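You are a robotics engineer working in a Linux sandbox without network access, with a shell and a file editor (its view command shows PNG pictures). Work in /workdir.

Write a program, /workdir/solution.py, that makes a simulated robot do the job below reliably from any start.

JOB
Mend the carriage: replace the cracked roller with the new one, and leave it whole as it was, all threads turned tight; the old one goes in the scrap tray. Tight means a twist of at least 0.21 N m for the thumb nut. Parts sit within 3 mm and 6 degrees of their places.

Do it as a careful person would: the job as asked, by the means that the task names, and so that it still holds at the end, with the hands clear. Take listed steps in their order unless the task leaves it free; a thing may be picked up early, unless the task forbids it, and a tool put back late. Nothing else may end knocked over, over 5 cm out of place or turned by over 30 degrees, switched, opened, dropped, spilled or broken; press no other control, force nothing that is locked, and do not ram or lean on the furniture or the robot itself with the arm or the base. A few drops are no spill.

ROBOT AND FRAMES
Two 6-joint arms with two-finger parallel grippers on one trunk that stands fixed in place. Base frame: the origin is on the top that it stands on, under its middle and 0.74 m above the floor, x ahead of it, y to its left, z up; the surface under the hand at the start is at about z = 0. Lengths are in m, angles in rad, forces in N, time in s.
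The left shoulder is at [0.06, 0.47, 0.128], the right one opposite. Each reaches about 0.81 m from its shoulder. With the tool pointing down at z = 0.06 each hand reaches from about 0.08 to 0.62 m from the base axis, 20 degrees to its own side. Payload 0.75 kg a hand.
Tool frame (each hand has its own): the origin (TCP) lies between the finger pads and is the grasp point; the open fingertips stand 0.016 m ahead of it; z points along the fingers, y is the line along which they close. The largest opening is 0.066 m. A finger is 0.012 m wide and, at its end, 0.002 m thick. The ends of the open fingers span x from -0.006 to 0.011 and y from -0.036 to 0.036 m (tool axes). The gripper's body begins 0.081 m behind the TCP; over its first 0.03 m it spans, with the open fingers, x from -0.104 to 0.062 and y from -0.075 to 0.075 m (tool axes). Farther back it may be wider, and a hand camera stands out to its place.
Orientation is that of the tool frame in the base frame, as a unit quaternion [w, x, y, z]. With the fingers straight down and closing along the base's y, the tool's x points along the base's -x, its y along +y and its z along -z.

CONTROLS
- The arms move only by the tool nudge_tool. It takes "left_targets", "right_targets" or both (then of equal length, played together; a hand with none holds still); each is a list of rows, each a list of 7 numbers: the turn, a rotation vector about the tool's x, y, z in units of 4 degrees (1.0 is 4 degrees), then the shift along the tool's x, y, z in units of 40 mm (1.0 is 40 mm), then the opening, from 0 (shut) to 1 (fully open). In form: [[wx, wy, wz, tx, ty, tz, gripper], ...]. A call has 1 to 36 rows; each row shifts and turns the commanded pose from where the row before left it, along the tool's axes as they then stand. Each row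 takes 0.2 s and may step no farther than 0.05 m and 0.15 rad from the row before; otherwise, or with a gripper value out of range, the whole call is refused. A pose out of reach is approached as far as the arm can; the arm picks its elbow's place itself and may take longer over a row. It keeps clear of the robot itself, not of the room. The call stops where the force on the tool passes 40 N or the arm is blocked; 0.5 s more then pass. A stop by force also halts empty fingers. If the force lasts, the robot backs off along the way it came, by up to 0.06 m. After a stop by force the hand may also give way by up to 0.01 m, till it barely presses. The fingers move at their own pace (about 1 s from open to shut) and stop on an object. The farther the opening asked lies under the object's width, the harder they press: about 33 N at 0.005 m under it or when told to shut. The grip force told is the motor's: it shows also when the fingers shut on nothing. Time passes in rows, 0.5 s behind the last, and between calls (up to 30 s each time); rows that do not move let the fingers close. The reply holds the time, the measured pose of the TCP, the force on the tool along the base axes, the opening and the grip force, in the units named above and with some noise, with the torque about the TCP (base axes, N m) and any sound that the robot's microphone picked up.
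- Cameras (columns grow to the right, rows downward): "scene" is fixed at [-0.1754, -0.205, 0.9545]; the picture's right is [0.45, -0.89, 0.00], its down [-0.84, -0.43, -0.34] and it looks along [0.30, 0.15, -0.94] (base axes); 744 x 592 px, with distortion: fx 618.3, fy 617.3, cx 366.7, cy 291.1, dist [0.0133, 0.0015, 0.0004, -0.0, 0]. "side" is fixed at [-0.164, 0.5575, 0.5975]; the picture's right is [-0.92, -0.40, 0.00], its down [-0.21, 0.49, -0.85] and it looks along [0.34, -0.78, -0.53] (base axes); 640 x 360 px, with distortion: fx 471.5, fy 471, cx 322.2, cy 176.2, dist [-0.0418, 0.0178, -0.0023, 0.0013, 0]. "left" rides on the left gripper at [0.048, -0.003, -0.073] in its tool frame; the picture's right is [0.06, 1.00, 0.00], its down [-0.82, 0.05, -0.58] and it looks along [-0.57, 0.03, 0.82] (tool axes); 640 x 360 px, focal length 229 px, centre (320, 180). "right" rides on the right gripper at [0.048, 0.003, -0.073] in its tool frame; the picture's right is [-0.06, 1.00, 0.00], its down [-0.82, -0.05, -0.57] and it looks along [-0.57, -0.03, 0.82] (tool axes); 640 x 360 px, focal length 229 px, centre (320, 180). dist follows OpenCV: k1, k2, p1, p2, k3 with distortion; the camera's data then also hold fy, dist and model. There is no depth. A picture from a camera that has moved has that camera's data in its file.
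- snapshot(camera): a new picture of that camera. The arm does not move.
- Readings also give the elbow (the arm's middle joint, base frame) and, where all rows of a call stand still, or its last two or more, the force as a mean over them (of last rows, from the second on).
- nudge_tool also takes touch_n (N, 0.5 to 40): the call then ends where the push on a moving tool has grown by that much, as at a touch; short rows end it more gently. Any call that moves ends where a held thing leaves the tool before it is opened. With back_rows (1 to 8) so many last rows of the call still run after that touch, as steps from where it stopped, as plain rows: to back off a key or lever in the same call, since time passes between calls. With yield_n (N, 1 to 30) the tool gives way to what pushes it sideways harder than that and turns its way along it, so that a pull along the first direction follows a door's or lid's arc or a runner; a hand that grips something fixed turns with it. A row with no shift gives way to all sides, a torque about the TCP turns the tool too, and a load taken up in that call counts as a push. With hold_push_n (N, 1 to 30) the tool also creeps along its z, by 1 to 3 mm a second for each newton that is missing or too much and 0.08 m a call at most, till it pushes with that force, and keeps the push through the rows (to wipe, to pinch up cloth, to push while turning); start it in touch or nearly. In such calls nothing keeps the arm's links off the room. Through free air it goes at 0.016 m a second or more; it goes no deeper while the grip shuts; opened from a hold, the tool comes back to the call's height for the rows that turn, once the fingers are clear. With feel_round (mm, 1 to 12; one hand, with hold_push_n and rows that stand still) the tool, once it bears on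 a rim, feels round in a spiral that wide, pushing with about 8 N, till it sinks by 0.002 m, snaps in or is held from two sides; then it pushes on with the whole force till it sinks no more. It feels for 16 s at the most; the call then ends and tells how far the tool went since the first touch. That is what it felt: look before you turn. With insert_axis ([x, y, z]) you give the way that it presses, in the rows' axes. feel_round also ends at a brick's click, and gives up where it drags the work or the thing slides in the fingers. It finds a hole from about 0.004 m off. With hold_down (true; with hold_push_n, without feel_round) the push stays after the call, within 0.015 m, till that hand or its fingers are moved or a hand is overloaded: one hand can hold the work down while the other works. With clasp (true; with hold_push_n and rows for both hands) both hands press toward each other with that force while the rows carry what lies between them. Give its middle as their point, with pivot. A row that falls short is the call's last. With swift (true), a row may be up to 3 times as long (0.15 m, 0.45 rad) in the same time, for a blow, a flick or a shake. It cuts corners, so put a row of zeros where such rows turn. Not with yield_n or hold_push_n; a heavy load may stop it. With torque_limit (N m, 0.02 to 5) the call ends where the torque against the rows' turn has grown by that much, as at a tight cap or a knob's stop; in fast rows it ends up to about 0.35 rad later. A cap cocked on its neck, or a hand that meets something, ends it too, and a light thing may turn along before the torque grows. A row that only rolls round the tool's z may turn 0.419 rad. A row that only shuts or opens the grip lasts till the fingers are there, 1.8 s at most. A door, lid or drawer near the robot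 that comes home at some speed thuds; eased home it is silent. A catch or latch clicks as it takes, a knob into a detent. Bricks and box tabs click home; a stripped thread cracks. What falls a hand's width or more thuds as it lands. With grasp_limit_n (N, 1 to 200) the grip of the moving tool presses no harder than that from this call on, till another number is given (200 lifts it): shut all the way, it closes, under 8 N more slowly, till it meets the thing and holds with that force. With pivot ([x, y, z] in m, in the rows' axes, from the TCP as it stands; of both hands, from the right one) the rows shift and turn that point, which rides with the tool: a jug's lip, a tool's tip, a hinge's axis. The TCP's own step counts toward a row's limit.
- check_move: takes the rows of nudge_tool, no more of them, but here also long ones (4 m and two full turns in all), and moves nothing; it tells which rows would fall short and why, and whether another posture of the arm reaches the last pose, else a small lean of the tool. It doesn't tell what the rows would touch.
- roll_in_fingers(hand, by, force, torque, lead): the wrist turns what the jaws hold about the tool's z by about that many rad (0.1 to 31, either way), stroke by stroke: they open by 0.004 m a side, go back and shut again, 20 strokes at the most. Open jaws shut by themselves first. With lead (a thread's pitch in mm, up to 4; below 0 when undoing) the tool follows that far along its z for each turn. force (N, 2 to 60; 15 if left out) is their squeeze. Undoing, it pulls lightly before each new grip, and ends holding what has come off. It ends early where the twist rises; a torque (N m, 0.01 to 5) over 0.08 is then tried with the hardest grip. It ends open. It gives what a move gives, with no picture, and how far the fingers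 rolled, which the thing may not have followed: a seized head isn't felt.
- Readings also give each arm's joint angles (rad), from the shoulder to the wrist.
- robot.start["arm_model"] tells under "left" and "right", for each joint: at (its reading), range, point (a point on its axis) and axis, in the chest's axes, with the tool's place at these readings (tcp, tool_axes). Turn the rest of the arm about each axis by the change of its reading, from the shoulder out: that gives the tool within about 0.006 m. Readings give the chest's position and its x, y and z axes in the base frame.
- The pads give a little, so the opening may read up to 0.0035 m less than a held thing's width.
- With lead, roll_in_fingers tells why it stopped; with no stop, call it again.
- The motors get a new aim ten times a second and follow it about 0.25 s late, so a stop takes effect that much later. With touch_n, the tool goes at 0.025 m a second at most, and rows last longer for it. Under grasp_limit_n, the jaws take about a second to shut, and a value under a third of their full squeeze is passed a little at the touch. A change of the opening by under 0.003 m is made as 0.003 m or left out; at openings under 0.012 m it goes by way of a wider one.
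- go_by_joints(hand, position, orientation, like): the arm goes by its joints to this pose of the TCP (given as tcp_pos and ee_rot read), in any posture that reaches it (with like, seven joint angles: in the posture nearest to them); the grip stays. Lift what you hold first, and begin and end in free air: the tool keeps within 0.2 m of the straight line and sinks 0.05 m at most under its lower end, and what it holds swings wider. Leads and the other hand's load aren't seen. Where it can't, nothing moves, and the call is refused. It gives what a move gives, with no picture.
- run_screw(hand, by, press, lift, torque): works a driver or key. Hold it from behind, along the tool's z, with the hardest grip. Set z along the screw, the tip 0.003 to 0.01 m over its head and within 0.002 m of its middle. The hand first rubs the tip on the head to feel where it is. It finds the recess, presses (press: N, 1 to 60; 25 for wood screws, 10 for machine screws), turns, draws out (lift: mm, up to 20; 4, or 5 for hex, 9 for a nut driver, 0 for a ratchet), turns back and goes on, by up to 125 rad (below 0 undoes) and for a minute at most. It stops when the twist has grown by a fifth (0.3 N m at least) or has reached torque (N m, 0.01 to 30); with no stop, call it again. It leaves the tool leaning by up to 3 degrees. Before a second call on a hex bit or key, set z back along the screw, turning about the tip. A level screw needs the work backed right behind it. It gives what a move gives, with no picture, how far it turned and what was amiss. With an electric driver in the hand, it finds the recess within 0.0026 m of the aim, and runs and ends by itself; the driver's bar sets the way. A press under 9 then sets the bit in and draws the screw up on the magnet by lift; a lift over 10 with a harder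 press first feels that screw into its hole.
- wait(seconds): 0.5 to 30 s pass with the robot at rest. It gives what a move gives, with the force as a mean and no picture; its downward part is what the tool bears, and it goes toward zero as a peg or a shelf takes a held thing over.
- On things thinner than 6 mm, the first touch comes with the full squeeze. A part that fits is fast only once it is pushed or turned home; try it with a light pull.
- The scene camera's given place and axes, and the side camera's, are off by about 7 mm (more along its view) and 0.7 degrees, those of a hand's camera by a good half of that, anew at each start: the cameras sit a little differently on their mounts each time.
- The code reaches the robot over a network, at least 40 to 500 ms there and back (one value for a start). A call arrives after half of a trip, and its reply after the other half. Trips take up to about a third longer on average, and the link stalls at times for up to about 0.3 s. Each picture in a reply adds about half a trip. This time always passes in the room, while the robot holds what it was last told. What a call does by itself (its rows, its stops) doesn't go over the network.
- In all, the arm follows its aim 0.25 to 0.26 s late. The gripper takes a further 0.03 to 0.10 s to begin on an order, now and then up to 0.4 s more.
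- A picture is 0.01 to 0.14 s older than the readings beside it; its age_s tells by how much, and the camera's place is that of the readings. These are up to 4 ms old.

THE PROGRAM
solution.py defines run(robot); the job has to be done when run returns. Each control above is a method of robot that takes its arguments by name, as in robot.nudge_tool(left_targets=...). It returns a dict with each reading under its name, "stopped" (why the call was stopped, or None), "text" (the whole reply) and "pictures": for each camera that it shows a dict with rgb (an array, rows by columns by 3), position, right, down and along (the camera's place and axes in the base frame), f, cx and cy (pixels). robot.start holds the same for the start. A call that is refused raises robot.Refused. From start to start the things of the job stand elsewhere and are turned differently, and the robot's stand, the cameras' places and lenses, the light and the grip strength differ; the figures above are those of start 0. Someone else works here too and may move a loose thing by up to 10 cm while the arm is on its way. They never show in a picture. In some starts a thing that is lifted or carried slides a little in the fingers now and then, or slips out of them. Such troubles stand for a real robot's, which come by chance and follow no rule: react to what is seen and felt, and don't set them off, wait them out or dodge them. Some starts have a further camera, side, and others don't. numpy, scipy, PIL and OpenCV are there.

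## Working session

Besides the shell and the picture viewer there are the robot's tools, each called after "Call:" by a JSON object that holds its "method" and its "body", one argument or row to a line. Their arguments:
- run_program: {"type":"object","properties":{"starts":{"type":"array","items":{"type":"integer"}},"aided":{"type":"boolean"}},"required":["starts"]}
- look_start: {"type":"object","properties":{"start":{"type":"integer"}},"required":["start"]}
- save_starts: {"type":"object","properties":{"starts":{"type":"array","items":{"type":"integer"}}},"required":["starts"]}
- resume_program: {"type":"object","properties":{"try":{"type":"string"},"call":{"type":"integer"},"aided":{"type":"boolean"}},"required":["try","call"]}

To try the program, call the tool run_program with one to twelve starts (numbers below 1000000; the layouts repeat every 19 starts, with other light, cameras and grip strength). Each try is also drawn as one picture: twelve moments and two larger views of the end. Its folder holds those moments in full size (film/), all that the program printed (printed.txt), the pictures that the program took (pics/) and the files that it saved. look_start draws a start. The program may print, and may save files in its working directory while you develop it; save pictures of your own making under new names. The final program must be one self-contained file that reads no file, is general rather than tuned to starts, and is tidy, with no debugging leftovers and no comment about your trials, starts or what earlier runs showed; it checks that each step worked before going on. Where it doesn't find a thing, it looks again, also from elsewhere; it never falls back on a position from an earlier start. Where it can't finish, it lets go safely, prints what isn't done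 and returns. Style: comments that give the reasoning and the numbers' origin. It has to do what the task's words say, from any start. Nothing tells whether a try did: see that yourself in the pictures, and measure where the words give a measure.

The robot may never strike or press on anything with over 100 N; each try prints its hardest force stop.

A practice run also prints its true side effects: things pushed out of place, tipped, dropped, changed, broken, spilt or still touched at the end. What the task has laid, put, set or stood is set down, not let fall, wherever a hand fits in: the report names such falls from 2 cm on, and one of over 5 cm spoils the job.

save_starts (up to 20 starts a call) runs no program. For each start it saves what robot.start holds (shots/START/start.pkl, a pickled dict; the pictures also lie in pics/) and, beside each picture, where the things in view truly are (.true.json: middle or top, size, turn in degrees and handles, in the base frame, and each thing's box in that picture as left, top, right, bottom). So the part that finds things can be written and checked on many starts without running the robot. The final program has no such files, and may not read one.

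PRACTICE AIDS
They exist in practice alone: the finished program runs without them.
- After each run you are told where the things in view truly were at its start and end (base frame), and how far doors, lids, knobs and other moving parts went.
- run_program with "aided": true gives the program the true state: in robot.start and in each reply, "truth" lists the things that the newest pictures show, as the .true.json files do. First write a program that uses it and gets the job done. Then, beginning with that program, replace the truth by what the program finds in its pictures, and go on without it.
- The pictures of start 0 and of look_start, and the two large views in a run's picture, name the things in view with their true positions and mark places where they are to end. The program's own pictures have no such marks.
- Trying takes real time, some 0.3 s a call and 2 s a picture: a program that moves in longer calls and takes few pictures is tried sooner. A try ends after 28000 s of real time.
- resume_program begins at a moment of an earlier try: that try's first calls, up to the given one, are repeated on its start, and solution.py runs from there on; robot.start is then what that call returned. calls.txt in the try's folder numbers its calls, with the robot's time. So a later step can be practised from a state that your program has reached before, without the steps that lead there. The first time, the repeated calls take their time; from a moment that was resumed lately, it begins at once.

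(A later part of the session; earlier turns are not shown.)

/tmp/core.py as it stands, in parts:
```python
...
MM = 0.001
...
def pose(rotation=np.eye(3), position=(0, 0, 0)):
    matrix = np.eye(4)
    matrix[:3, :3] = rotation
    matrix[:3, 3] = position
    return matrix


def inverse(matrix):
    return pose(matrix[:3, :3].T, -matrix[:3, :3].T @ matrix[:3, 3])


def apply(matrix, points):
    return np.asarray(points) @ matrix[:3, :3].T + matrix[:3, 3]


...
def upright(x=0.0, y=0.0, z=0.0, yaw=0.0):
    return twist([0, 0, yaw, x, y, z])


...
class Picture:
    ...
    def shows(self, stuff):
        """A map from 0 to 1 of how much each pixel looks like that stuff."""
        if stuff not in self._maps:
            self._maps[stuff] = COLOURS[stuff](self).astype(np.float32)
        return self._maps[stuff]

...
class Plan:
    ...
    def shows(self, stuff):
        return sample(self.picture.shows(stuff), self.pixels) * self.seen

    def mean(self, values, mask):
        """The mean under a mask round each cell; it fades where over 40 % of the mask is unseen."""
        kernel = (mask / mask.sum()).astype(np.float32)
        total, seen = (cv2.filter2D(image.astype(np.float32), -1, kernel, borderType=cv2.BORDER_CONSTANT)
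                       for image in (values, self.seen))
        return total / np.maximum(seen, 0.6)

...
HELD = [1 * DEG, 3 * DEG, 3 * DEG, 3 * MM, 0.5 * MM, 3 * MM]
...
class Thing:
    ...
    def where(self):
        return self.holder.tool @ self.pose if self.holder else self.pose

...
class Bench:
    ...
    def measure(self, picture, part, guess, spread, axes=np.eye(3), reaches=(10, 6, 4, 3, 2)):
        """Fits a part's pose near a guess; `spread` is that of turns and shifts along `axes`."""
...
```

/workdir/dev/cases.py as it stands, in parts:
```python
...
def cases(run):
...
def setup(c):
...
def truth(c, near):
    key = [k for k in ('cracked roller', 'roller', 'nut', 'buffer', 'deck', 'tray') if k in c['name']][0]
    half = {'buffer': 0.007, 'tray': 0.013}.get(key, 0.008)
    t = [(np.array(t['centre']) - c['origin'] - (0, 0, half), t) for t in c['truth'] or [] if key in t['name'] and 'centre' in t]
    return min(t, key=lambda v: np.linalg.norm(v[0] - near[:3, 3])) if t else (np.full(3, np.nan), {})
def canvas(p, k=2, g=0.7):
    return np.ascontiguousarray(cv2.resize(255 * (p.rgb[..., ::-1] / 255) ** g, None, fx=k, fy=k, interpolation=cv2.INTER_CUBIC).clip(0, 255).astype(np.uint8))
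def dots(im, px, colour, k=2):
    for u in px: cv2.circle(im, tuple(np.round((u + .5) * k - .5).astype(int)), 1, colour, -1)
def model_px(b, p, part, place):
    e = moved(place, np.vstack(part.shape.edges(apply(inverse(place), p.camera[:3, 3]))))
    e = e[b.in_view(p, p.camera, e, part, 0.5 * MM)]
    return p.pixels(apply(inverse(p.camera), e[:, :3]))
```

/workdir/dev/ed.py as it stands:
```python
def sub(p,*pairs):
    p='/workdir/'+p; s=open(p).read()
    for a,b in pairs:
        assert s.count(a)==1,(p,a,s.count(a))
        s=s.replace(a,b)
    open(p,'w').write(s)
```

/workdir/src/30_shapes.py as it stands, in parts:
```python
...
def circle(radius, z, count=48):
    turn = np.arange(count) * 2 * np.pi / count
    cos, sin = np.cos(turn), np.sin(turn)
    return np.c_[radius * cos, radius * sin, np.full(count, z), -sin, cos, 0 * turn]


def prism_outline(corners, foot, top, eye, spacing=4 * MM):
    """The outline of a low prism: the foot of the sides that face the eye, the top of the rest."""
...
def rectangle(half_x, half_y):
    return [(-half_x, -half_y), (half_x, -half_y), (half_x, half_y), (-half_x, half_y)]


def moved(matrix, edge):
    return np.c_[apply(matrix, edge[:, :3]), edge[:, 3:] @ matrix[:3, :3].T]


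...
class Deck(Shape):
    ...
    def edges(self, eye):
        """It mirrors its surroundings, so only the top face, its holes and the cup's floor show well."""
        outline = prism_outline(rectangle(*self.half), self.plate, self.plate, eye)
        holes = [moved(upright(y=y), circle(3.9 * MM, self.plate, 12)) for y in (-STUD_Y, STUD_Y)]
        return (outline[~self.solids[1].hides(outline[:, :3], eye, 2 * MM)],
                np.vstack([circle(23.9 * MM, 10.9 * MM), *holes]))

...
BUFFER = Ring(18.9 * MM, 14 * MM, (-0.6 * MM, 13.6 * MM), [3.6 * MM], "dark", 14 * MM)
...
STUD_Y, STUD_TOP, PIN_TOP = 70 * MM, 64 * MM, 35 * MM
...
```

```bash
cd /workdir; for s in 0 4 5 7 15 16; do echo == $s; grep -a "held .*buffer" runs/010_start$s/log.txt | cut -c1-200 | sed 's/  */ /g; s/held //; s/buffer//' | head -24; done
```

```text
== 0
[88 206s] right  [ 0. -71. 69.7] tilt [-0.1 -0.3] yaw 0.3 hand [ 1.1 -0.1 19.5] [-0.2 -0.1] shares [0.85] true [ 1. -72. 71.] tilt 0 yaw 0.0
[90 211s] right  [ -75.2 -203.7 33.3] tilt [-0.3 -1. ] yaw -30.9 hand [ 1.2 -0. 19.1] [-0.6 0. ] shares [0.85] true [ -75. -203. 34.] tilt 0 yaw -31.0
[172 385s] left  [ 1.2 67.9 72.8] tilt [-0.5 1.3] yaw -0.0 hand [-0.3 0.1 18.7] [-0.9 0. ] shares [0.92] true [ 1. 69. 74.] tilt 0 yaw 0.0
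[174 390s] left  [-79.3 157.1 30. ] tilt [-0.1 -0.3] yaw -15.4 hand [-0.3 0. 18.7] [-0.8 -0.1] shares [0.93] true [-79. 157. 31.] tilt 1 yaw -16.0
[278 596s] left  [-78.4 155.8 16.5] tilt [0.2 1.3] yaw -0.5 hand [-0.9 0. 20.4] [-0.8 -0.2] shares [0.92] true [-78. 156. 17.] tilt 0 yaw -15.0
[280 602s] left  [ 0.4 72.5 69.2] tilt [ 0.8 -0.3] yaw 15.0 hand [-1.1 0. 20.8] [-0.6 -0.2] shares [0.84] true [ 1. 73. 70.] tilt 1 yaw 0.0
[283 605s] left  [ 0.3 68.6 68.1] tilt [-0. 0.] yaw 16.1 hand [-1.1 0. 20.8] [-0.5 0. ] shares [0.89] true [ 0. 69. 69.] tilt 1 yaw 1.0
[285 608s] left  [-0.1 66.9 62. ] tilt [0.3 0.2] yaw 16.4 hand [-1.1 0. 20.7] [-0.6 -0.1] shares [0.84] true [ 0. 68. 63.] tilt 1 yaw 1.0
[287 610s] left  [ 0.1 67.6 65.5] tilt [ 0.2 -0.2] yaw 16.0 hand [-1.1 0. 20.8] [-0.5 -0.1] shares [0.89] true [ 0. 68. 66.] tilt 1 yaw 0.0
[293 617s] left  [-0.3 68.3 67.2] tilt [-0.1 -0.3] yaw 15.8 hand [-1.1 0. 20.7] [-0.6 -0.1] shares [0.92] true [ 0. 69. 68.] tilt 1 yaw 0.0
[303 630s] left  [ 0.2 68.3 57.4] tilt [-0.2 -0.3] yaw 15.8 hand [-1.1 0. 20.7] [-0.7 -0.1] shares [0.89] true [ 0. 69. 58.] tilt 1 yaw 0.0
[305 634s] left  [ 0.6 68.5 43. ] tilt [-0.1 -0.7] yaw 15.9 hand [-0.8 0.2 20.3] [-0.1 -0.2] shares [0.7 0.73 0.52 0.5 ] true [ 0. 69. 43.] tilt 1 yaw 0.0
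[316 656s] right  [ -76.7 -201.9 16.2] tilt [-1.1 -0.7] yaw -0.5 hand [-1.1 -0.1 19.6] [-1.3 -0.5] shares [0.83] true [ -77. -202. 17.] tilt 0 yaw -30.0
[318 662s] right  [ -3.7 -70.9 66.9] tilt [0.7 0.6] yaw 45.8 hand [-1.2 -0.1 19.7] [-1.3 -0.4] shares [0.86] true [ -3. -71. 68.] tilt 2 yaw 16.0
[325 670s] right  [ 1. -71.7 68.1] tilt [0.2 0.1] yaw 44.5 hand [-1.2 -0.1 19.9] [-1.1 -0.4] shares [0.9] true [ 1. -72. 69.] tilt 1 yaw 15.0
[328 675s] right  [ 0.8 -68.7 61.6] tilt [ 0.1 -0.8] yaw 44.4 hand [-1.2 -0.1 19.9] [-1.2 -0.6] shares [0.9] true [ 1. -69. 62.] tilt 0 yaw 15.0
[330 677s] right  [ 1.3 -71.7 66. ] tilt [-0.3 0.6] yaw 45.3 hand [-1.2 -0.1 19.8] [-1.1 -0.6] shares [0.9] true [ 2. -72. 67.] tilt 1 yaw 16.0
[334 682s] right  [ 0.9 -70.5 69.4] tilt [-0.3 0.2] yaw 45.6 hand [-1.2 -0.1 19.8] [-1. -0.5] shares [0.92] true [ 1. -71. 70.] tilt 1 yaw 16.0
[339 689s] right  [ -0. -69.9 57.3] tilt [-0.1 0.1] yaw 45.6 hand [-1.2 -0.1 19.9] [-1.3 -0.5] shares [0.93] true [ 0. -71. 58.] tilt 1 yaw 16.0
[341 692s] right  [ 0.3 -70.3 43.1] tilt [0.1 0.5] yaw 45.6 hand [-0.9 -0.3 19.4] [-0.8 -0.4] shares [0.78 0.8 0.78 0.65] true [ 0. -71. 43.] tilt 1 yaw 16.0
== 4
[90 203s] right  [ 0.2 -70. 66.1] tilt [ 0.4 -0.8] yaw 0.0 hand [-0.5 -0.1 19.2] [-1.3 -0. ] shares [0.71 0.69 0.64 0.48] true [ 1. -71. 67.] tilt 1 yaw 0.0
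[92 208s] right  [ -65. -220.3 34.1] tilt [-0.2 0. ] yaw 0.0 hand [-0.4 -0. 19. ] [-0.8 -0. ] shares [0.81] true [ -65. -220. 35.] tilt 1 yaw 0.0
[172 367s] left  [ 0.7 68.8 72.1] tilt [-0.3 1.9] yaw -0.0 hand [-1.9 0.1 18.9] [-2.2 0.1] shares [0.86] true [ 1. 70. 73.] tilt 1 yaw 0.0
[174 372s] left  [-82.1 153.1 31.1] tilt [ 0.1 -0.3] yaw -14.2 hand [-1.8 0. 18.9] [-1.9 -0.2] shares [0.86] true [-82. 153. 32.] tilt 1 yaw -14.0
[279 564s] left  [-81.1 154.7 15.3] tilt [-0. 1.3] yaw -0.8 hand [-1.6 0.2 19.5] [-1.1 0.7] shares [0.83] true [-81. 155. 16.] tilt 1 yaw -14.0
[281 569s] left  [-1.1 72.4 72.4] tilt [ 0.3 -0.4] yaw 14.2 hand [-1.7 0.2 19.6] [-1.2 1. ] shares [0.78 0.8 0.77 0.34] true [-1. 73. 73.] tilt 1 yaw 1.0
[284 572s] left  [ 0.1 69.7 67.2] tilt [ 0.2 -0.8] yaw 14.8 hand [-1.8 0.2 19.8] [-1. 1.] shares [0.81] true [ 0. 70. 68.] tilt 2 yaw 2.0
[288 577s] left  [ 0.1 69.4 57. ] tilt [ 0.1 -0.5] yaw 14.8 hand [-1.8 0.2 19.8] [-1.3 1.1] shares [0.7 0.72 0.72 0.62] true [ 0. 70. 58.] tilt 2 yaw 2.0
[290 580s] left  [ 0.2 69.4 42.9] tilt [ 0.2 -0.9] yaw 14.9 hand [-1.8 0.2 19.7] [-1.2 1. ] shares [0.67 0.48 0.56 0.44] true [ 0. 70. 44.] tilt 2 yaw 2.0
[301 602s] right  [ -64.5 -221.9 14.3] tilt [-0.2 -1.1] yaw -1.0 hand [-0.7 0. 18.8] [-0.9 -0.1] shares [0.76 0.75 0.76 0.56] true [ -64. -222. 15.] tilt 0 yaw 1.0
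[303 608s] right  [ -3.2 -72.8 69.5] tilt [ 0.6 -0.2] yaw 0.3 hand [-0.9 -0.1 19.2] [-1.8 0.1] shares [0.71 0.73 0.71 0.67] true [ -3. -74. 71.] tilt 2 yaw 2.0
[305 609s] right  [ 0.3 -71.3 67.1] tilt [0.4 0.2] yaw 0.2 hand [-0.9 -0. 19.3] [-1.6 0.2] shares [0.76 0.76 0.7 0.71] true [ 1. -72. 68.] tilt 2 yaw 2.0
[314 620s] right  [ 0.1 -70.7 58.3] tilt [0.7 1.4] yaw -0.1 hand [-0.8 -0.1 19. ] [-0.6 0.1] shares [0.7 0.68 0.63 0.68] true [ 1. -71. 59.] tilt 2 yaw 1.0
[316 623s] right  [ 0.3 -70.7 42.9] tilt [1.3 1. ] yaw -0.1 hand [-0.8 -0.2 19. ] [-0.9 0.7] shares [0.77 0.48 0.8 0.64] true [ 1. -71. 44.] tilt 2 yaw 1.0
== 5
[97 203s] right  [ -0.9 -68.3 70.3] tilt [ 0.5 -0.6] yaw 0.1 hand [ 0.8 0.1 18.2] [-0.2 0.3] shares [0.81] true [ 0. -69. 71.] tilt 0 yaw 0.0
[99 208s] right  [ -73.5 -205.5 31.4] tilt [-0.8 -0.1] yaw 0.6 hand [ 0.9 0.1 18.3] [0. 0.2] shares [0.85] true [ -73. -205. 32.] tilt 1 yaw 1.0
[195 378s] left  [ 0. 70.5 68.2] tilt [0.3 0.5] yaw 0.4 hand [-0.4 0. 20.3] [-0.9 -0.3] shares [0.86] true [ 0. 71. 69.] tilt 0 yaw 0.0
[197 384s] left  [-39.5 244.2 33.1] tilt [-0.6 1.1] yaw 1.3 hand [-0.3 0. 20.2] [-1.2 -0.1] shares [0.82] true [-39. 244. 34.] tilt 1 yaw 1.0
[320 589s] left  [-40.2 245.5 15.4] tilt [0.2 1.1] yaw -0.2 hand [-0.1 -0. 19.5] [-0.8 -0.5] shares [0.92] true [-40. 246. 17.] tilt 0 yaw 0.0
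[322 595s] left  [ 2.5 72.8 69.3] tilt [ 0.2 -0.4] yaw 1.0 hand [-0.2 -0. 19.5] [-1.2 -0.5] shares [0.85] true [ 3. 73. 70.] tilt 2 yaw 1.0
[329 602s] left  [-0.4 69.7 68. ] tilt [-0.2 -0.4] yaw 0.9 hand [-0.2 -0.1 19.5] [-1.3 -0.6] shares [0.84] true [ 0. 70. 69.] tilt 2 yaw 0.0
[335 610s] left  [-1.2 69.5 58.4] tilt [ 0. -0.5] yaw 1.3 hand [-0.2 -0.1 19.5] [-1.3 -0.7] shares [0.85] true [-1. 70. 59.] tilt 2 yaw 1.0
[337 612s] left  [-1.4 69.6 42.7] tilt [-0.1 -0.5] yaw 1.6 hand [-0.2 -0. 19.6] [-1.2 -0.6] shares [0.71 0.78 0.73 0.78] true [-1. 70. 43.] tilt 2 yaw 1.0
[349 637s] right  [ -75.3 -203.6 16.6] tilt [-0.1 -0.6] yaw -0.7 hand [-1. 0.1 18.9] [-0.4 0.1] shares [0.84] true [ -75. -204. 18.] tilt 0 yaw 0.0
[351 642s] right  [ -3.1 -70.4 69.3] tilt [ 0.6 -0.2] yaw -0.2 hand [-1.1 0.1 19. ] [-1. 0.3] shares [0.77 0.52 0.67 0.79] true [ -2. -71. 70.] tilt 1 yaw 1.0
[354 645s] right  [ -0.1 -69.9 68.3] tilt [0.3 0.4] yaw 0.2 hand [-1.1 0.1 18.9] [-0.8 0.5] shares [0.85] true [ 0. -70. 69.] tilt 1 yaw 1.0
[357 649s] right  [ -0.9 -70.4 57.3] tilt [0.3 0.1] yaw 0.2 hand [-1. 0.1 18.9] [-0.9 0.4] shares [0.9] true [ 0. -71. 58.] tilt 1 yaw 1.0
[359 652s] right  [ -0.4 -69.3 42.5] tilt [ 0.6 -0.8] yaw 0.4 hand [-1.4 -0. 19.3] [-1.8 0.7] shares [0.69 0.64 0.6 0.7 ] true [ 0. -70. 43.] tilt 1 yaw 1.0
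== 7
[112 236s] right  [ 0.7 -67.3 71.6] tilt [ 0.2 -1.3] yaw 0.3 hand [ 1.3 -0. 17.7] [-1. 0.6] SLID shares [0.89] true [ 1. -68. 72.] tilt 0 yaw 0.0
[114 241s] right  [ -83.1 -162.8 32.8] tilt [ 0.2 -0. ] yaw -60.3 hand [ 1.4 0. 17.8] [-0.5 0.3] shares [0.85] true [ -84. -162. 34.] tilt 1 yaw -61.0
[190 406s] left  [-0.3 68.6 70.6] tilt [-0.1 0.7] yaw 0.2 hand [-1.1 0. 17.9] [-0.8 -0.2] shares [0.69 0.72 0.7 0.56] true [ 0. 69. 71.] tilt 0 yaw 0.0
[192 412s] left  [-34.7 240. 31.4] tilt [0. 0.5] yaw 1.2 hand [-1.1 0. 17.9] [-1.3 -0.2] shares [0.85] true [-35. 240. 33.] tilt 1 yaw 1.0
[299 625s] left  [-32.7 236.5 18.8] tilt [-0.7 1.6] yaw -0.6 hand [-2.1 0.1 18.7] [-0.6 0.6] shares [0.82] true [-33. 236. 20.] tilt 1 yaw 1.0
[301 630s] left  [-3.4 89.9 61.3] tilt [ 1.3 -4.4] yaw -1.1 hand [-1.8 -0. 18.7] [-0.2 0.5] shares [0.79 0.77 0.79 0.79] true [-3. 90. 62.] tilt 5 yaw 6.0
[306 638s] left  [-0.5 72.9 69. ] tilt [ 0.6 -0.9] yaw -0.7 hand [ 0.9 0.1 19.1] [0.2 0.1] SLID shares [0.77 0.72 0.75 0.77] true [ 0. 74. 70.] tilt 2 yaw 15.0
[310 643s] left  [ 0.1 69.8 66.4] tilt [ 0.4 -0.3] yaw 0.0 hand [ 0.9 0. 19.1] [ 0.3 -0.1] shares [0.77 0.77 0.74 0.72] true [ 0. 70. 67.] tilt 2 yaw 16.0
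[315 650s] left  [ 1.3 67.6 62.2] tilt [0.1 0.5] yaw 0.0 hand [ 1. 0. 19.] [ 0.1 -0.2] shares [0.75 0.75 0.77 0.73] true [ 1. 68. 63.] tilt 1 yaw 16.0
[317 653s] left  [ 1.2 69.2 68.6] tilt [ 0.1 -0.3] yaw 0.0 hand [ 0.9 0. 19.1] [ 0.4 -0.2] shares [0.83] true [ 1. 70. 70.] tilt 1 yaw 16.0
[325 663s] left  [ 0.9 69.6 66.6] tilt [ 0.2 -1.1] yaw -0.0 hand [ 0.9 -0. 19. ] [ 0.4 -0.3] shares [0.75 0.73 0.74 0.48] true [ 1. 70. 67.] tilt 2 yaw 15.0
[329 668s] left  [-0.3 69.5 59.5] tilt [ 0.2 -0.7] yaw 0.3 hand [ 0.9 0. 19.1] [ 0.2 -0. ] shares [0.82] true [ 0. 70. 60.] tilt 2 yaw 15.0
[331 672s] left  [-0.4 69.7 43.3] tilt [-0. -1.2] yaw 0.5 hand [ 1.1 -0.1 18.8] [0.7 0.1] shares [0.69 0.67 0.65 0.68] true [ 0. 70. 44.] tilt 2 yaw 16.0
[343 697s] right  [ -79. -163. 14.5] tilt [-0.6 -0.9] yaw -0.6 hand [-0.1 -0. 17.5] [-0.7 -0.3] shares [0.84] true [ -79. -164. 16.] tilt 0 yaw -61.0
[345 702s] right  [ 0.1 -70.8 72.1] tilt [0.7 0.3] yaw 31.4 hand [-0.2 -0. 17.6] [-0.6 0.1] shares [0.89] true [ 1. -71. 73.] tilt 1 yaw -29.0
[351 709s] right  [ 0. -68.8 65.3] tilt [ 0. -0.7] yaw 30.9 hand [-0.2 -0. 17.7] [-0.9 0.3] shares [0.82] true [ 0. -70. 66.] tilt 0 yaw -29.0
[357 718s] right  [ 0.3 -68.6 60.2] tilt [ 0.2 -0. ] yaw 30.6 hand [-0.3 0. 17.7] [-0.7 0.4] shares [0.85] true [ 1. -69. 60.] tilt 1 yaw -29.0
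[359 721s] right  [ 0.4 -66.7 41. ] tilt [-0. -3.4] yaw 30.6 hand [-1.9 0. 19.4] [-3.9 0.3] SLID shares [0.68 0.68 0.53 0.64] true [ 1. -69. 43.] tilt 0 yaw -29.0
== 15
[86 173s] right  [ -0.7 -70.8 71.2] tilt [-0.2 -0.4] yaw 0.3 hand [-0.2 -0.1 18.5] [-0.5 -0.1] shares [0.74 0.69 0.72 0.48] true [ 0. -71. 72.] tilt 0 yaw 0.0
[88 178s] right  [ 24.1 -229.9 33.1] tilt [-0.1 -0.8] yaw 1.2 hand [-0.1 -0. 18.4] [-0.6 -0.1] shares [0.69 0.69 0.43 0.71] true [ 25. -229. 34.] tilt 0 yaw 0.0
[174 331s] left  [ 0.7 70.5 67.8] tilt [-0.1 0.4] yaw 0.2 hand [-0.1 0. 18.1] [-1.2 -0.3] shares [0.7 0.67 0.72 0.7 ] true [ 1. 71. 69.] tilt 1 yaw 0.0
[176 336s] left  [ -6.9 233.2 34.7] tilt [-0.6 1.2] yaw 1.0 hand [-0.1 -0. 17.9] [-1.5 -0.4] shares [0.72 0.7 0.48 0.75] true [ -7. 232. 35.] tilt 1 yaw 0.0
[273 492s] left  [ -4.7 233.5 15.2] tilt [0.1 0.8] yaw 0.0 hand [-0.8 0.1 19.7] [-0.5 -0.4] shares [0.84] true [ -5. 232. 16.] tilt 0 yaw 0.0
[275 497s] left  [-0.6 71.9 66.9] tilt [ 0.3 -0.2] yaw 0.3 hand [-0.9 0. 19.7] [-1.1 -0.3] shares [0.69 0.68 0.69 0.68] true [ 0. 72. 68.] tilt 2 yaw 0.0
[278 499s] left  [ 0.5 69.3 67. ] tilt [0.1 0.2] yaw 0.6 hand [-0.9 0. 19.8] [-1.3 -0.3] shares [0.74 0.74 0.74 0.74] true [ 1. 70. 68.] tilt 1 yaw 0.0
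[280 502s] left  [ 0.4 68.7 59.4] tilt [ 0.4 -0.3] yaw 0.6 hand [-1. 0. 19.8] [-0.7 -0.6] shares [0.7 0.71 0.73 0.71] true [ 1. 69. 60.] tilt 1 yaw 0.0
[282 504s] left  [ 0.1 68. 41.5] tilt [ 0.3 10.7] yaw 0.7 hand [-2.3 -0.1 20.8] [-11.7 -0.5] SLID shares [0.47 0.58 0.49 0.52] true [ 0. 70. 43.] tilt 1 yaw 0.0
[297 527s] right  [ 22.3 -232.7 18.9] tilt [-0.2 -0.8] yaw 0.6 hand [ 0.6 -0. 17.6] [-0.5 -0.1] shares [0.8] true [ 23. -231. 18.] tilt 0 yaw 1.0
[299 532s] right  [ -4.1 -70.2 67.4] tilt [-0. 0.7] yaw 1.7 hand [ 0.6 0.1 17.8] [-0.9 -0.2] shares [0.7 0.7 0.71 0.75] true [ -3. -71. 68.] tilt 2 yaw 1.0
[305 537s] right  [ 0.1 -69.5 67.3] tilt [-0.3 -0.4] yaw 1.6 hand [ 0.5 -0.1 17.9] [-1.3 -0.3] shares [0.75 0.75 0.73 0.74] true [ 1. -70. 68.] tilt 1 yaw 1.0
[307 539s] right  [ 0.8 -69.3 58.8] tilt [-0.4 -1. ] yaw 1.7 hand [ 0.5 -0. 17.9] [-1.4 -0.4] shares [0.64 0.66 0.61 0.7 ] true [ 1. -70. 59.] tilt 0 yaw 1.0
[309 542s] right  [ 1. -69.3 42.9] tilt [-0.4 -0.8] yaw 1.8 hand [ 0.5 -0. 17.9] [-1.4 -0.4] shares [0.34 0.31 0.48 0.26] true [ 1. -70. 43.] tilt 1 yaw 1.0
== 16
[86 181s] right  [ 0.3 -69.4 71. ] tilt [-0.5 -1.2] yaw 0.3 hand [-0.6 -0.1 19.6] [-0.9 -0.5] shares [0.62 0.51 0.63 0.65] true [ 0. -70. 72.] tilt 0 yaw 0.0
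[88 187s] right  [-119. -243. 34.3] tilt [-0.1 -0.8] yaw -0.4 hand [-0.5 -0.1 19.4] [-1.2 -0.4] shares [0.88] true [-118. -243. 35.] tilt 0 yaw -1.0
[178 350s] left  [ 0.2 70.6 70. ] tilt [-0.4 2.7] yaw -0.3 hand [ 0.2 0. 18.2] [-2.4 0.3] shares [0.74 0.72 0.75 0.48] true [ 0. 72. 71.] tilt 0 yaw -1.0
[180 356s] left  [-59.5 219.6 30. ] tilt [-0. 0.2] yaw 0.4 hand [ 0.3 0.1 18.2] [-2.5 0.3] shares [0.75 0.77 0.72 0.7 ] true [-59. 220. 32.] tilt 3 yaw 0.0
[309 547s] left  [-58.2 219.7 15. ] tilt [0.1 1.3] yaw -0.6 hand [-1.5 0.1 19.1] [-0.9 -0.1] shares [0.78 0.75 0.76 0.79] true [-58. 221. 17.] tilt 0 yaw 0.0
[311 552s] left  [-0.5 71.9 67.7] tilt [ 0.2 -0.8] yaw -0.7 hand [-1.5 0.1 19.3] [-1.1 -0.1] shares [0.79 0.81 0.81 0.71] true [ 0. 73. 70.] tilt 2 yaw 0.0
[314 555s] left  [ 0.8 68.1 65.4] tilt [-0.3 -0.6] yaw -0.6 hand [-1.6 0.1 19.4] [-0.8 0.3] shares [0.72 0.71 0.73 0.73] true [ 1. 69. 67.] tilt 1 yaw 0.0
[319 560s] left  [ 0.6 68.3 56.3] tilt [ 0.1 -0.1] yaw -0.6 hand [-1.5 0.2 19.1] [-1.6 0.1] shares [0.75 0.71 0.73 0.73] true [ 1. 69. 58.] tilt 2 yaw 0.0
[321 563s] left  [ 0.6 66.7 40.3] tilt [0.1 2.1] yaw -0.6 hand [-3.1 0.2 20.9] [-3.8 0.1] SLID shares [0.7 0.64 0.74 0.5 ] true [ 1. 69. 43.] tilt 2 yaw 0.0
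[331 582s] right  [-120.4 -242.3 16. ] tilt [ 0.4 -0.8] yaw -0.4 hand [-0.2 0. 19.3] [-0.5 0.4] shares [0.79 0.79 0.81 0.83] true [-120. -242. 17.] tilt 0 yaw 1.0
[333 587s] right  [ -7.1 -70.8 70.7] tilt [1.1 0.2] yaw 0.8 hand [-0.3 0.1 19.6] [-1. 0.7] shares [0.73 0.74 0.71 0.72] true [ -7. -71. 72.] tilt 1 yaw 2.0
[339 593s] right  [ -0.9 -71.7 68.1] tilt [-0.1 -0.1] yaw -0.1 hand [-0.3 0.1 19.5] [-0.9 0.3] shares [0.74 0.72 0.56 0.8 ] true [ -1. -72. 69.] tilt 1 yaw 1.0
[344 599s] right  [ 1. -68. 63.1] tilt [-0.8 -1.6] yaw 0.0 hand [-0.3 0. 19.6] [-1. 0.1] shares [0.69 0.67 0.6 0.69] true [ 1. -69. 64.] tilt 1 yaw 1.0
[346 600s] right  [ -1.3 -70.8 67.5] tilt [0.1 0.4] yaw 0.1 hand [-0.3 0. 19.5] [-0.9 0. ] shares [0.74 0.74 0.48 0.74] true [ -1. -71. 68.] tilt 1 yaw 1.0
[349 603s] right  [ -0.7 -69.6 68. ] tilt [0.1 0.7] yaw 0.4 hand [-0.3 0.1 19.5] [-0.7 0.1] shares [0.72 0.69 0.7 0.56] true [ 0. -70. 68.] tilt 1 yaw 2.0
[353 607s] right  [ -1. -70.3 56.6] tilt [0.2 0.7] yaw 0.6 hand [-0.4 -0. 19.8] [-0.8 -0.1] shares [0.75 0.73 0.41 0.4 ] true [ -1. -71. 57.] tilt 2 yaw 2.0
[355 610s] right  [ -0.5 -70.1 43.1] tilt [ 0.2 -4.7] yaw 0.7 hand [-0.5 -0.1 19.5] [-6.2 0. ] SLID shares [0.67 0.62 0.67 0.73] true [ 0. -71. 43.] tilt 2 yaw 2.0
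```

```bash
cd /workdir; cat > /tmp/a.py <<'EOF'
import sys; sys.path.insert(0,'/workdir/dev')
from cases import *
ims=[]
for run,n in (('010_start15',86),('010_start15',273),('010_start15',275),('010_start15',309),('010_start16',86),('010_start16',355),('010_start7',359),('010_start4',303)):
    c=[c for c in cases(run) if c['n']==n][0]
    b,part,p=setup(c); k=4; im=canvas(p,k,0.5)
    f=b.measure(p,part,part.where(),HELD,c['tool'][:3,:3],(4,3,3,2))
    px=model_px(b,p,part,f.pose); dots(im,px,(0,255,0),k); dots(im,f.seen[~f.close],(0,0,255),k)
    x,y=(px.mean(0)*k).astype(int); ims.append(im[y-200:y+200,x-200:x+200])
cv2.imwrite('/workdir/view/a.png',np.vstack([np.hstack(ims[:4]),np.hstack(ims[4:])]))
EOF
python3 /tmp/a.py
```

```text
(no output)
```

View /workdir/view/a.png

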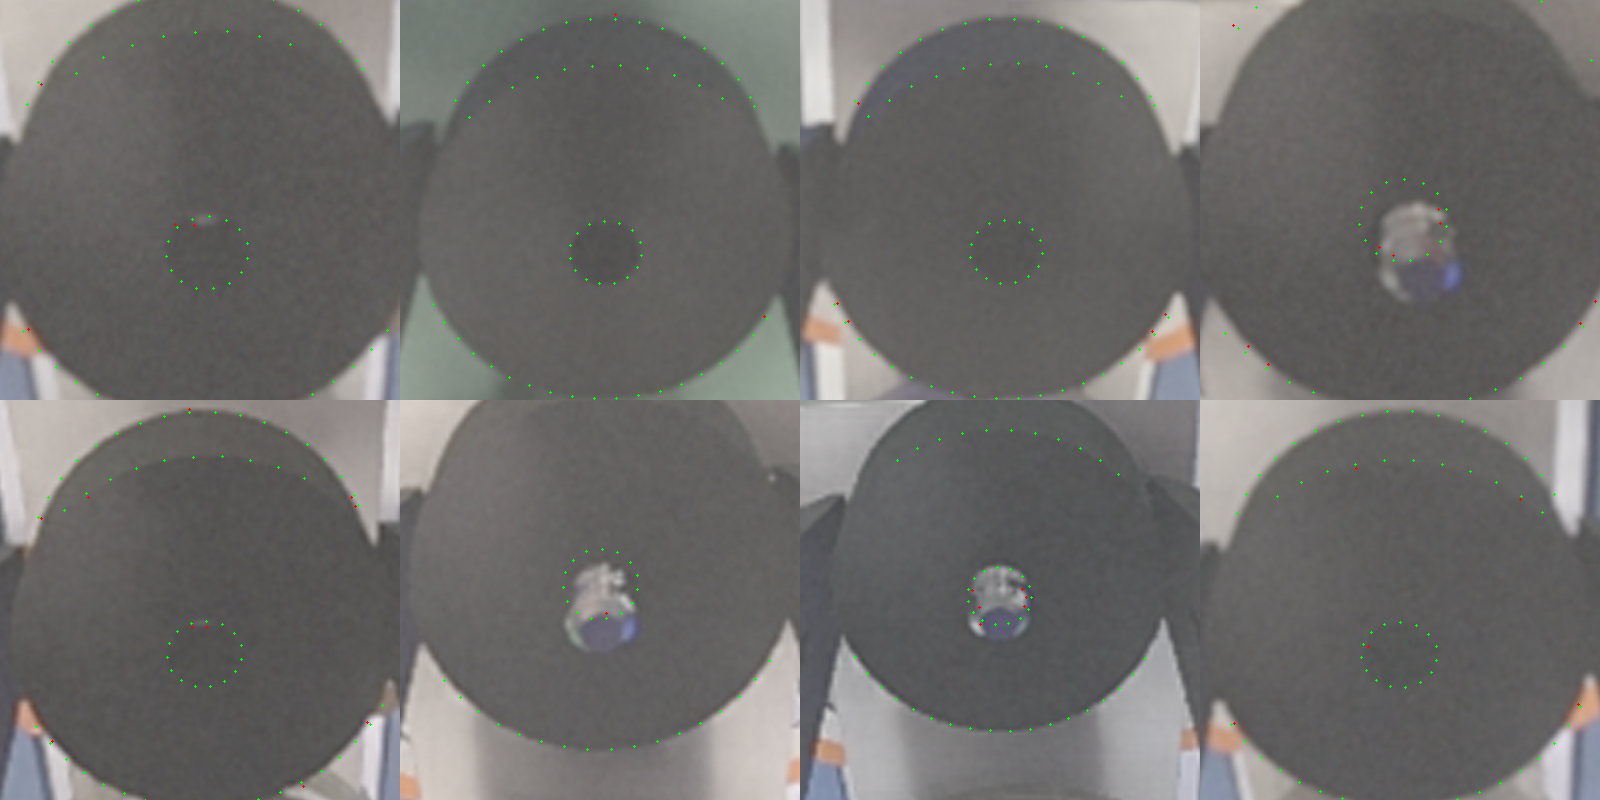

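```bash
cd /workdir; python3 - <<'EOF'
import sys; sys.path.insert(0,'dev')
from ed import sub
sub('src/30_shapes.py',('''        """It mirrors its surroundings, so only the top face, its holes and the cup's floor show well."""
        outline = prism_outline(rectangle(*self.half), self.plate, self.plate, eye)
        holes = [moved(upright(y=y), circle(3.9 * MM, self.plate, 12)) for y in (-STUD_Y, STUD_Y)]
''','''        """The far sides, the holes and the cup's floor.

        A near side mirrors its surroundings, so that either of its two edges may be the one that shows.
        """
        outline = prism_outline(rectangle(*self.half), 0, self.plate, eye)
        outline = outline[outline[:, 2] > 0]
        holes = [moved(upright(y=y), circle(3.9 * MM, self.plate, 16)) for y in (-STUD_Y, STUD_Y)]
'''))
EOF
cat > /tmp/a.py <<'EOF'
import sys; sys.path.insert(0,'/workdir/dev')
from cases import *
kinds=(([3.6*MM],False),([],False),([],True)); E=[[] for k in kinds]
for s in (0,4,5,7,15,16):
    ref=None
    for c in cases(f'010_start{s}'):
        if 'buffer' not in c['name']: continue
        if not c['held']: ref=None; continue
        row=[]
        for i,kind in enumerate(kinds):
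            BUFFER.circles,BUFFER.chamfered=kind; b,part,p=setup(c)
            f=b.measure(p,part,part.where(),HELD,c['tool'][:3,:3],(4,3,3,2))
            h=inverse(c['tool'])@f.pose; t,_=truth(c,f.pose); e=c['tool'][:3,:3].T@(apply(f.pose,BUFFER.middle)-(0,0,.007)-t)*1e3
            E[i].append([*e,np.degrees(h[0,2]),f.share,f.count])
            row.append(f"{np.degrees(h[0,2]):5.1f} {h[0,3]*1e3:4.1f} {h[2,3]*1e3:4.1f} {f.share:.2f} {f.count}")
        if f.pose[2,3]<0.046 and abs(f.pose[0,3])<0.005: print(s,c['n'],' | '.join(row))
np.set_printoptions(precision=2)
for e in E: e=np.array(e); print(e.mean(0),e.std(0),e.min(0),e.max(0))
EOF
python3 /tmp/a.py
```

```text
0 305   0.1 -0.8 20.3 0.70 39 |   1.5 -1.6 21.2 0.82 29 |   2.8 -0.7 20.2 0.67 21
0 341   0.8 -0.9 19.4 0.78 42 |   0.9 -1.0 19.6 0.91 30 |   3.1 -1.2 19.7 0.67 21
4 290   1.2 -1.8 19.7 0.67 42 |   1.5 -1.8 19.7 0.76 35 |   3.9 -2.0 19.9 0.83 25
4 316   0.9 -0.8 19.0 0.77 46 |   1.0 -0.8 19.0 0.82 36 |   3.7 -1.1 19.3 0.83 26
5 337   1.2 -0.2 19.6 0.71 45 |   1.4 -0.3 19.7 0.77 37 |   3.8 -0.2 19.6 0.83 25
5 359   1.8 -1.4 19.3 0.69 33 |   2.8 -1.9 19.9 0.88 29 |   3.2 -1.4 19.3 0.73 22
7 331  -0.7  1.1 18.8 0.69 38 |  -0.6  1.1 18.8 0.78 31 |   1.8  0.9 19.0 0.77 23
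7 359   3.9 -1.9 19.4 0.68 30 |   3.4 -1.6 19.1 0.66 24 |   2.5 -2.2 19.7 0.60 18
15 273   0.5 -0.8 19.7 0.84 52 |   0.5 -0.8 19.7 0.81 38 |   3.5 -1.0 19.8 0.97 35
15 282   0.7 -0.8 19.6 0.47 26 |   1.8 -0.7 19.5 0.46 22 |   3.3 -0.8 19.6 0.73 22
16 321   3.8 -3.1 20.9 0.70 32 |   3.0 -3.1 20.8 0.65 25 |   3.2 -3.2 21.0 0.63 19
16 355   6.2 -0.5 19.5 0.67 28 |   1.1 -0.4 19.6 0.87 39 |   3.4 -0.4 19.6 0.83 26
[-0.4   0.12  0.81  1.02  0.79 47.47] [0.66 0.46 0.65 0.93 0.1  7.07] [-2.16 -1.2  -3.03 -0.69  0.34 22.  ] [ 2.34  1.1   2.66  6.19  0.93 59.  ]
[-0.37  0.12  0.86  1.57  0.82 36.69] [0.66 0.45 0.65 1.22 0.1  5.01] [-2.23 -1.24 -3.03 -0.61  0.27 16.  ] [ 2.18  1.06  2.62  5.57  0.97 44.  ]
[-0.2   0.13  0.93  3.67  0.93 31.69] [0.69 0.45 0.68 0.68 0.11 4.16] [-2.33 -1.27 -3.03  1.76  0.27 16.  ] [ 2.18  1.08  2.76  5.39  1.   37.  ]
```

```bash
cd /workdir; for s in 0 4 5 7 15 16; do echo == $s; grep -a "on post" runs/010_start$s/log.txt | cut -c1-200 | sed 's/  */ /g; s/on post //; s/thumb//' | grep -v nut | head -24; done; grep -a -A12 "^\[282 " runs/010_start15/log.txt | cut -c1-220 | head -30
```

```text
== 0
[79 192s] right buffer [ -0.2 -69.9 43. ] tilt [-0.1 -0.4] yaw 0.2 n 49 0.79 true [ 0. -70. 43.] tilt 0 yaw 0.0
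[166 375s] left buffer [ 0.1 69.2 43.1] tilt [-0.2 0.5] yaw 0.0 n 55 0.89 true [ 0. 69. 43.] tilt 0 yaw 0.0
[180 403s] deck [ 0.2 -0.7 35.5] tilt [-0.1 -0. ] yaw 0.0 n 119 0.87 true [ 0. -1. 36.] tilt 0 yaw 0.0
[204 457s] cracked roller [-23.9 -40.5 17.7] tilt [0.1 1.1] yaw 0.1 n 76 0.87 true [-24. -41. 18.] tilt 0 yaw 0.0
== 4
[82 191s] right buffer [ 0.2 -69.3 42.7] tilt [0.1 0.2] yaw 0.0 n 47 0.76 true [ 0. -70. 43.] tilt 0 yaw 0.0
[163 355s] left buffer [ 0.2 70.3 43. ] tilt [-0.2 0.5] yaw 0.1 n 52 0.80 true [ 0. 70. 43.] tilt 0 yaw 0.0
[180 385s] deck [ 0.2 0. 35.6] tilt [ 0.1 -0. ] yaw 0.1 n 123 0.89 true [ 0. 0. 36.] tilt 0 yaw 0.0
[197 424s] cracked roller [-23.9 -39.2 17.4] tilt [0. 0.6] yaw 0.1 n 79 0.91 true [-24. -39. 18.] tilt 0 yaw 0.0
== 5
[89 192s] right buffer [ 0.2 -69.5 43.3] tilt [0.1 0.4] yaw 0.0 n 56 0.78 true [ 1. -69. 43.] tilt 0 yaw 0.0
[190 370s] left buffer [-0.2 69.9 43.1] tilt [-0. 0.5] yaw -0.0 n 51 0.78 true [ 0. 70. 43.] tilt 0 yaw 0.0
[203 396s] deck [-0.2 0.3 35.7] tilt [-0. -0.] yaw 0.1 n 130 0.94 true [ 0. 0. 36.] tilt 0 yaw 0.0
[221 433s] cracked roller [-24.7 -39.4 17.7] tilt [0. 0.8] yaw 0.0 n 77 0.89 true [-24. -40. 18.] tilt 0 yaw 0.0
== 7
[105 224s] right buffer [ -0.1 -69.5 42.9] tilt [-0. -0.1] yaw 0.2 n 47 0.76 true [ 0. -70. 43.] tilt 0 yaw 0.0
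[184 396s] left buffer [ 0.4 69.5 42.9] tilt [-0.2 -0.3] yaw 0.1 n 45 0.73 true [ 0. 70. 43.] tilt 0 yaw 0.0
[198 425s] deck [ 0.2 -0.3 35.7] tilt [0.1 0.1] yaw 0.2 n 115 0.85 true [ 0. 0. 36.] tilt 0 yaw 0.0
[216 465s] cracked roller [-23.7 -40.3 17.6] tilt [0.2 0.7] yaw 0.3 n 81 0.93 true [-23. -40. 18.] tilt 0 yaw 0.0
== 15
[81 167s] right buffer [ -0.7 -69.6 42.6] tilt [-0.1 0.4] yaw -0.2 n 43 0.77 true [ 0. -70. 43.] tilt 0 yaw 0.0
[166 321s] left buffer [-0.1 69.2 42.6] tilt [-0.1 -0.4] yaw -0.0 n 46 0.74 true [ 0. 69. 43.] tilt 0 yaw 0.0
[182 347s] deck [ 0. 0. 35.7] tilt [-0.2 -0.1] yaw -0.2 n 105 0.77 true [ 0. 0. 36.] tilt 0 yaw 0.0
[203 385s] cracked roller [-24.3 -39.2 17.2] tilt [0.4 0.8] yaw -0.1 n 75 0.86 true [-24. -40. 18.] tilt 0 yaw 0.0
== 16
[77 170s] right buffer [ -0.5 -70.6 43.2] tilt [0. 0.2] yaw 0.0 n 59 0.81 true [ 0. -71. 43.] tilt 0 yaw 0.0
[173 343s] left buffer [ 0.4 69.1 42.3] tilt [0.1 0.3] yaw -0.3 n 52 0.81 true [ 1. 69. 43.] tilt 0 yaw 0.0
[186 367s] deck [ 0.1 0.4 35.8] tilt [-0. 0.1] yaw -0.4 n 130 0.93 true [ 0. 0. 36.] tilt 0 yaw 0.0
[204 402s] cracked roller [-24.1 -39.3 17.6] tilt [0.3 1. ] yaw 0.0 n 75 0.86 true [-24. -40. 18.] tilt 0 yaw 0.0
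[282 504s]     look left [ 0.1 69.9 62.3] tilt [-0.3 -1. ] yaw -90.4 | ok 109 0.92 innov 0.06 [-0.2 -0.1 -0.1] chassis [ 0.3 -1. ] 0.06
[282 504s]       held left buffer [ 0.1 68.  41.5] tilt [ 0.3 10.7] yaw 0.7 hand [-2.3 -0.1 20.8] [-11.7  -0.5] SLID shares [0.47 0.58 0.49 0.52] true [ 0. 70. 43.] tilt 1 yaw 0.0
[284 507s] SEARCH left buffer
[286 509s]     look left [ -2.   68.6 130.1] tilt [0.1 0.2] yaw -90.2 | ok 276 0.94 innov 0.02 [ 0.2  0.3 -0. ] chassis [ 0.3 -0.5] -0.06
[286 509s]       locate left buffer True [ 0.2 69.5 42.4] tilt [-0.  -0.2] yaw -0.1 T 0 shares [0.84 0.84 0.84 0.84] true [ 0. 70. 43.] tilt 0 yaw 0.0
[286 509s] PUT_BACK right right buffer
[286 509s]     best grip left None -1000.0
[286 509s] TAKE right right buffer
[289 518s]     look right [  26.4 -235.6   56.1] tilt [0.2 1.2] yaw 90.5 | ok 193 0.82 innov 0.25 [ 1.1 -0.1 -0.4] chassis [ 0.2 -0.5] -0.05
[289 518s]     spot right buffer [  22.5 -230.8    0. ] tilt [0. 0.] yaw -0.0 1.51 
[289 518s]       locate right buffer True [  23.1 -232.2    0. ] tilt [-0.1 -0. ] yaw -0.0 T 0 shares [1.] true [  23. -231.    0.] tilt 0 yaw 0.0
[291 520s]     settle True in 1 off [-1.3 -0.2 -0.5] tilt [0.5 0.2]
[294 524s]     settle True in 2 off [ 0.   0.9 -1.1] tilt [-0.  -0.1]
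[295 525s]     grip 35.2 33.5 N [  23.2 -231.8   18. ] tilt [-0.   0.1] yaw 89.7 F [ 1.6  1.1 -0.7]
```

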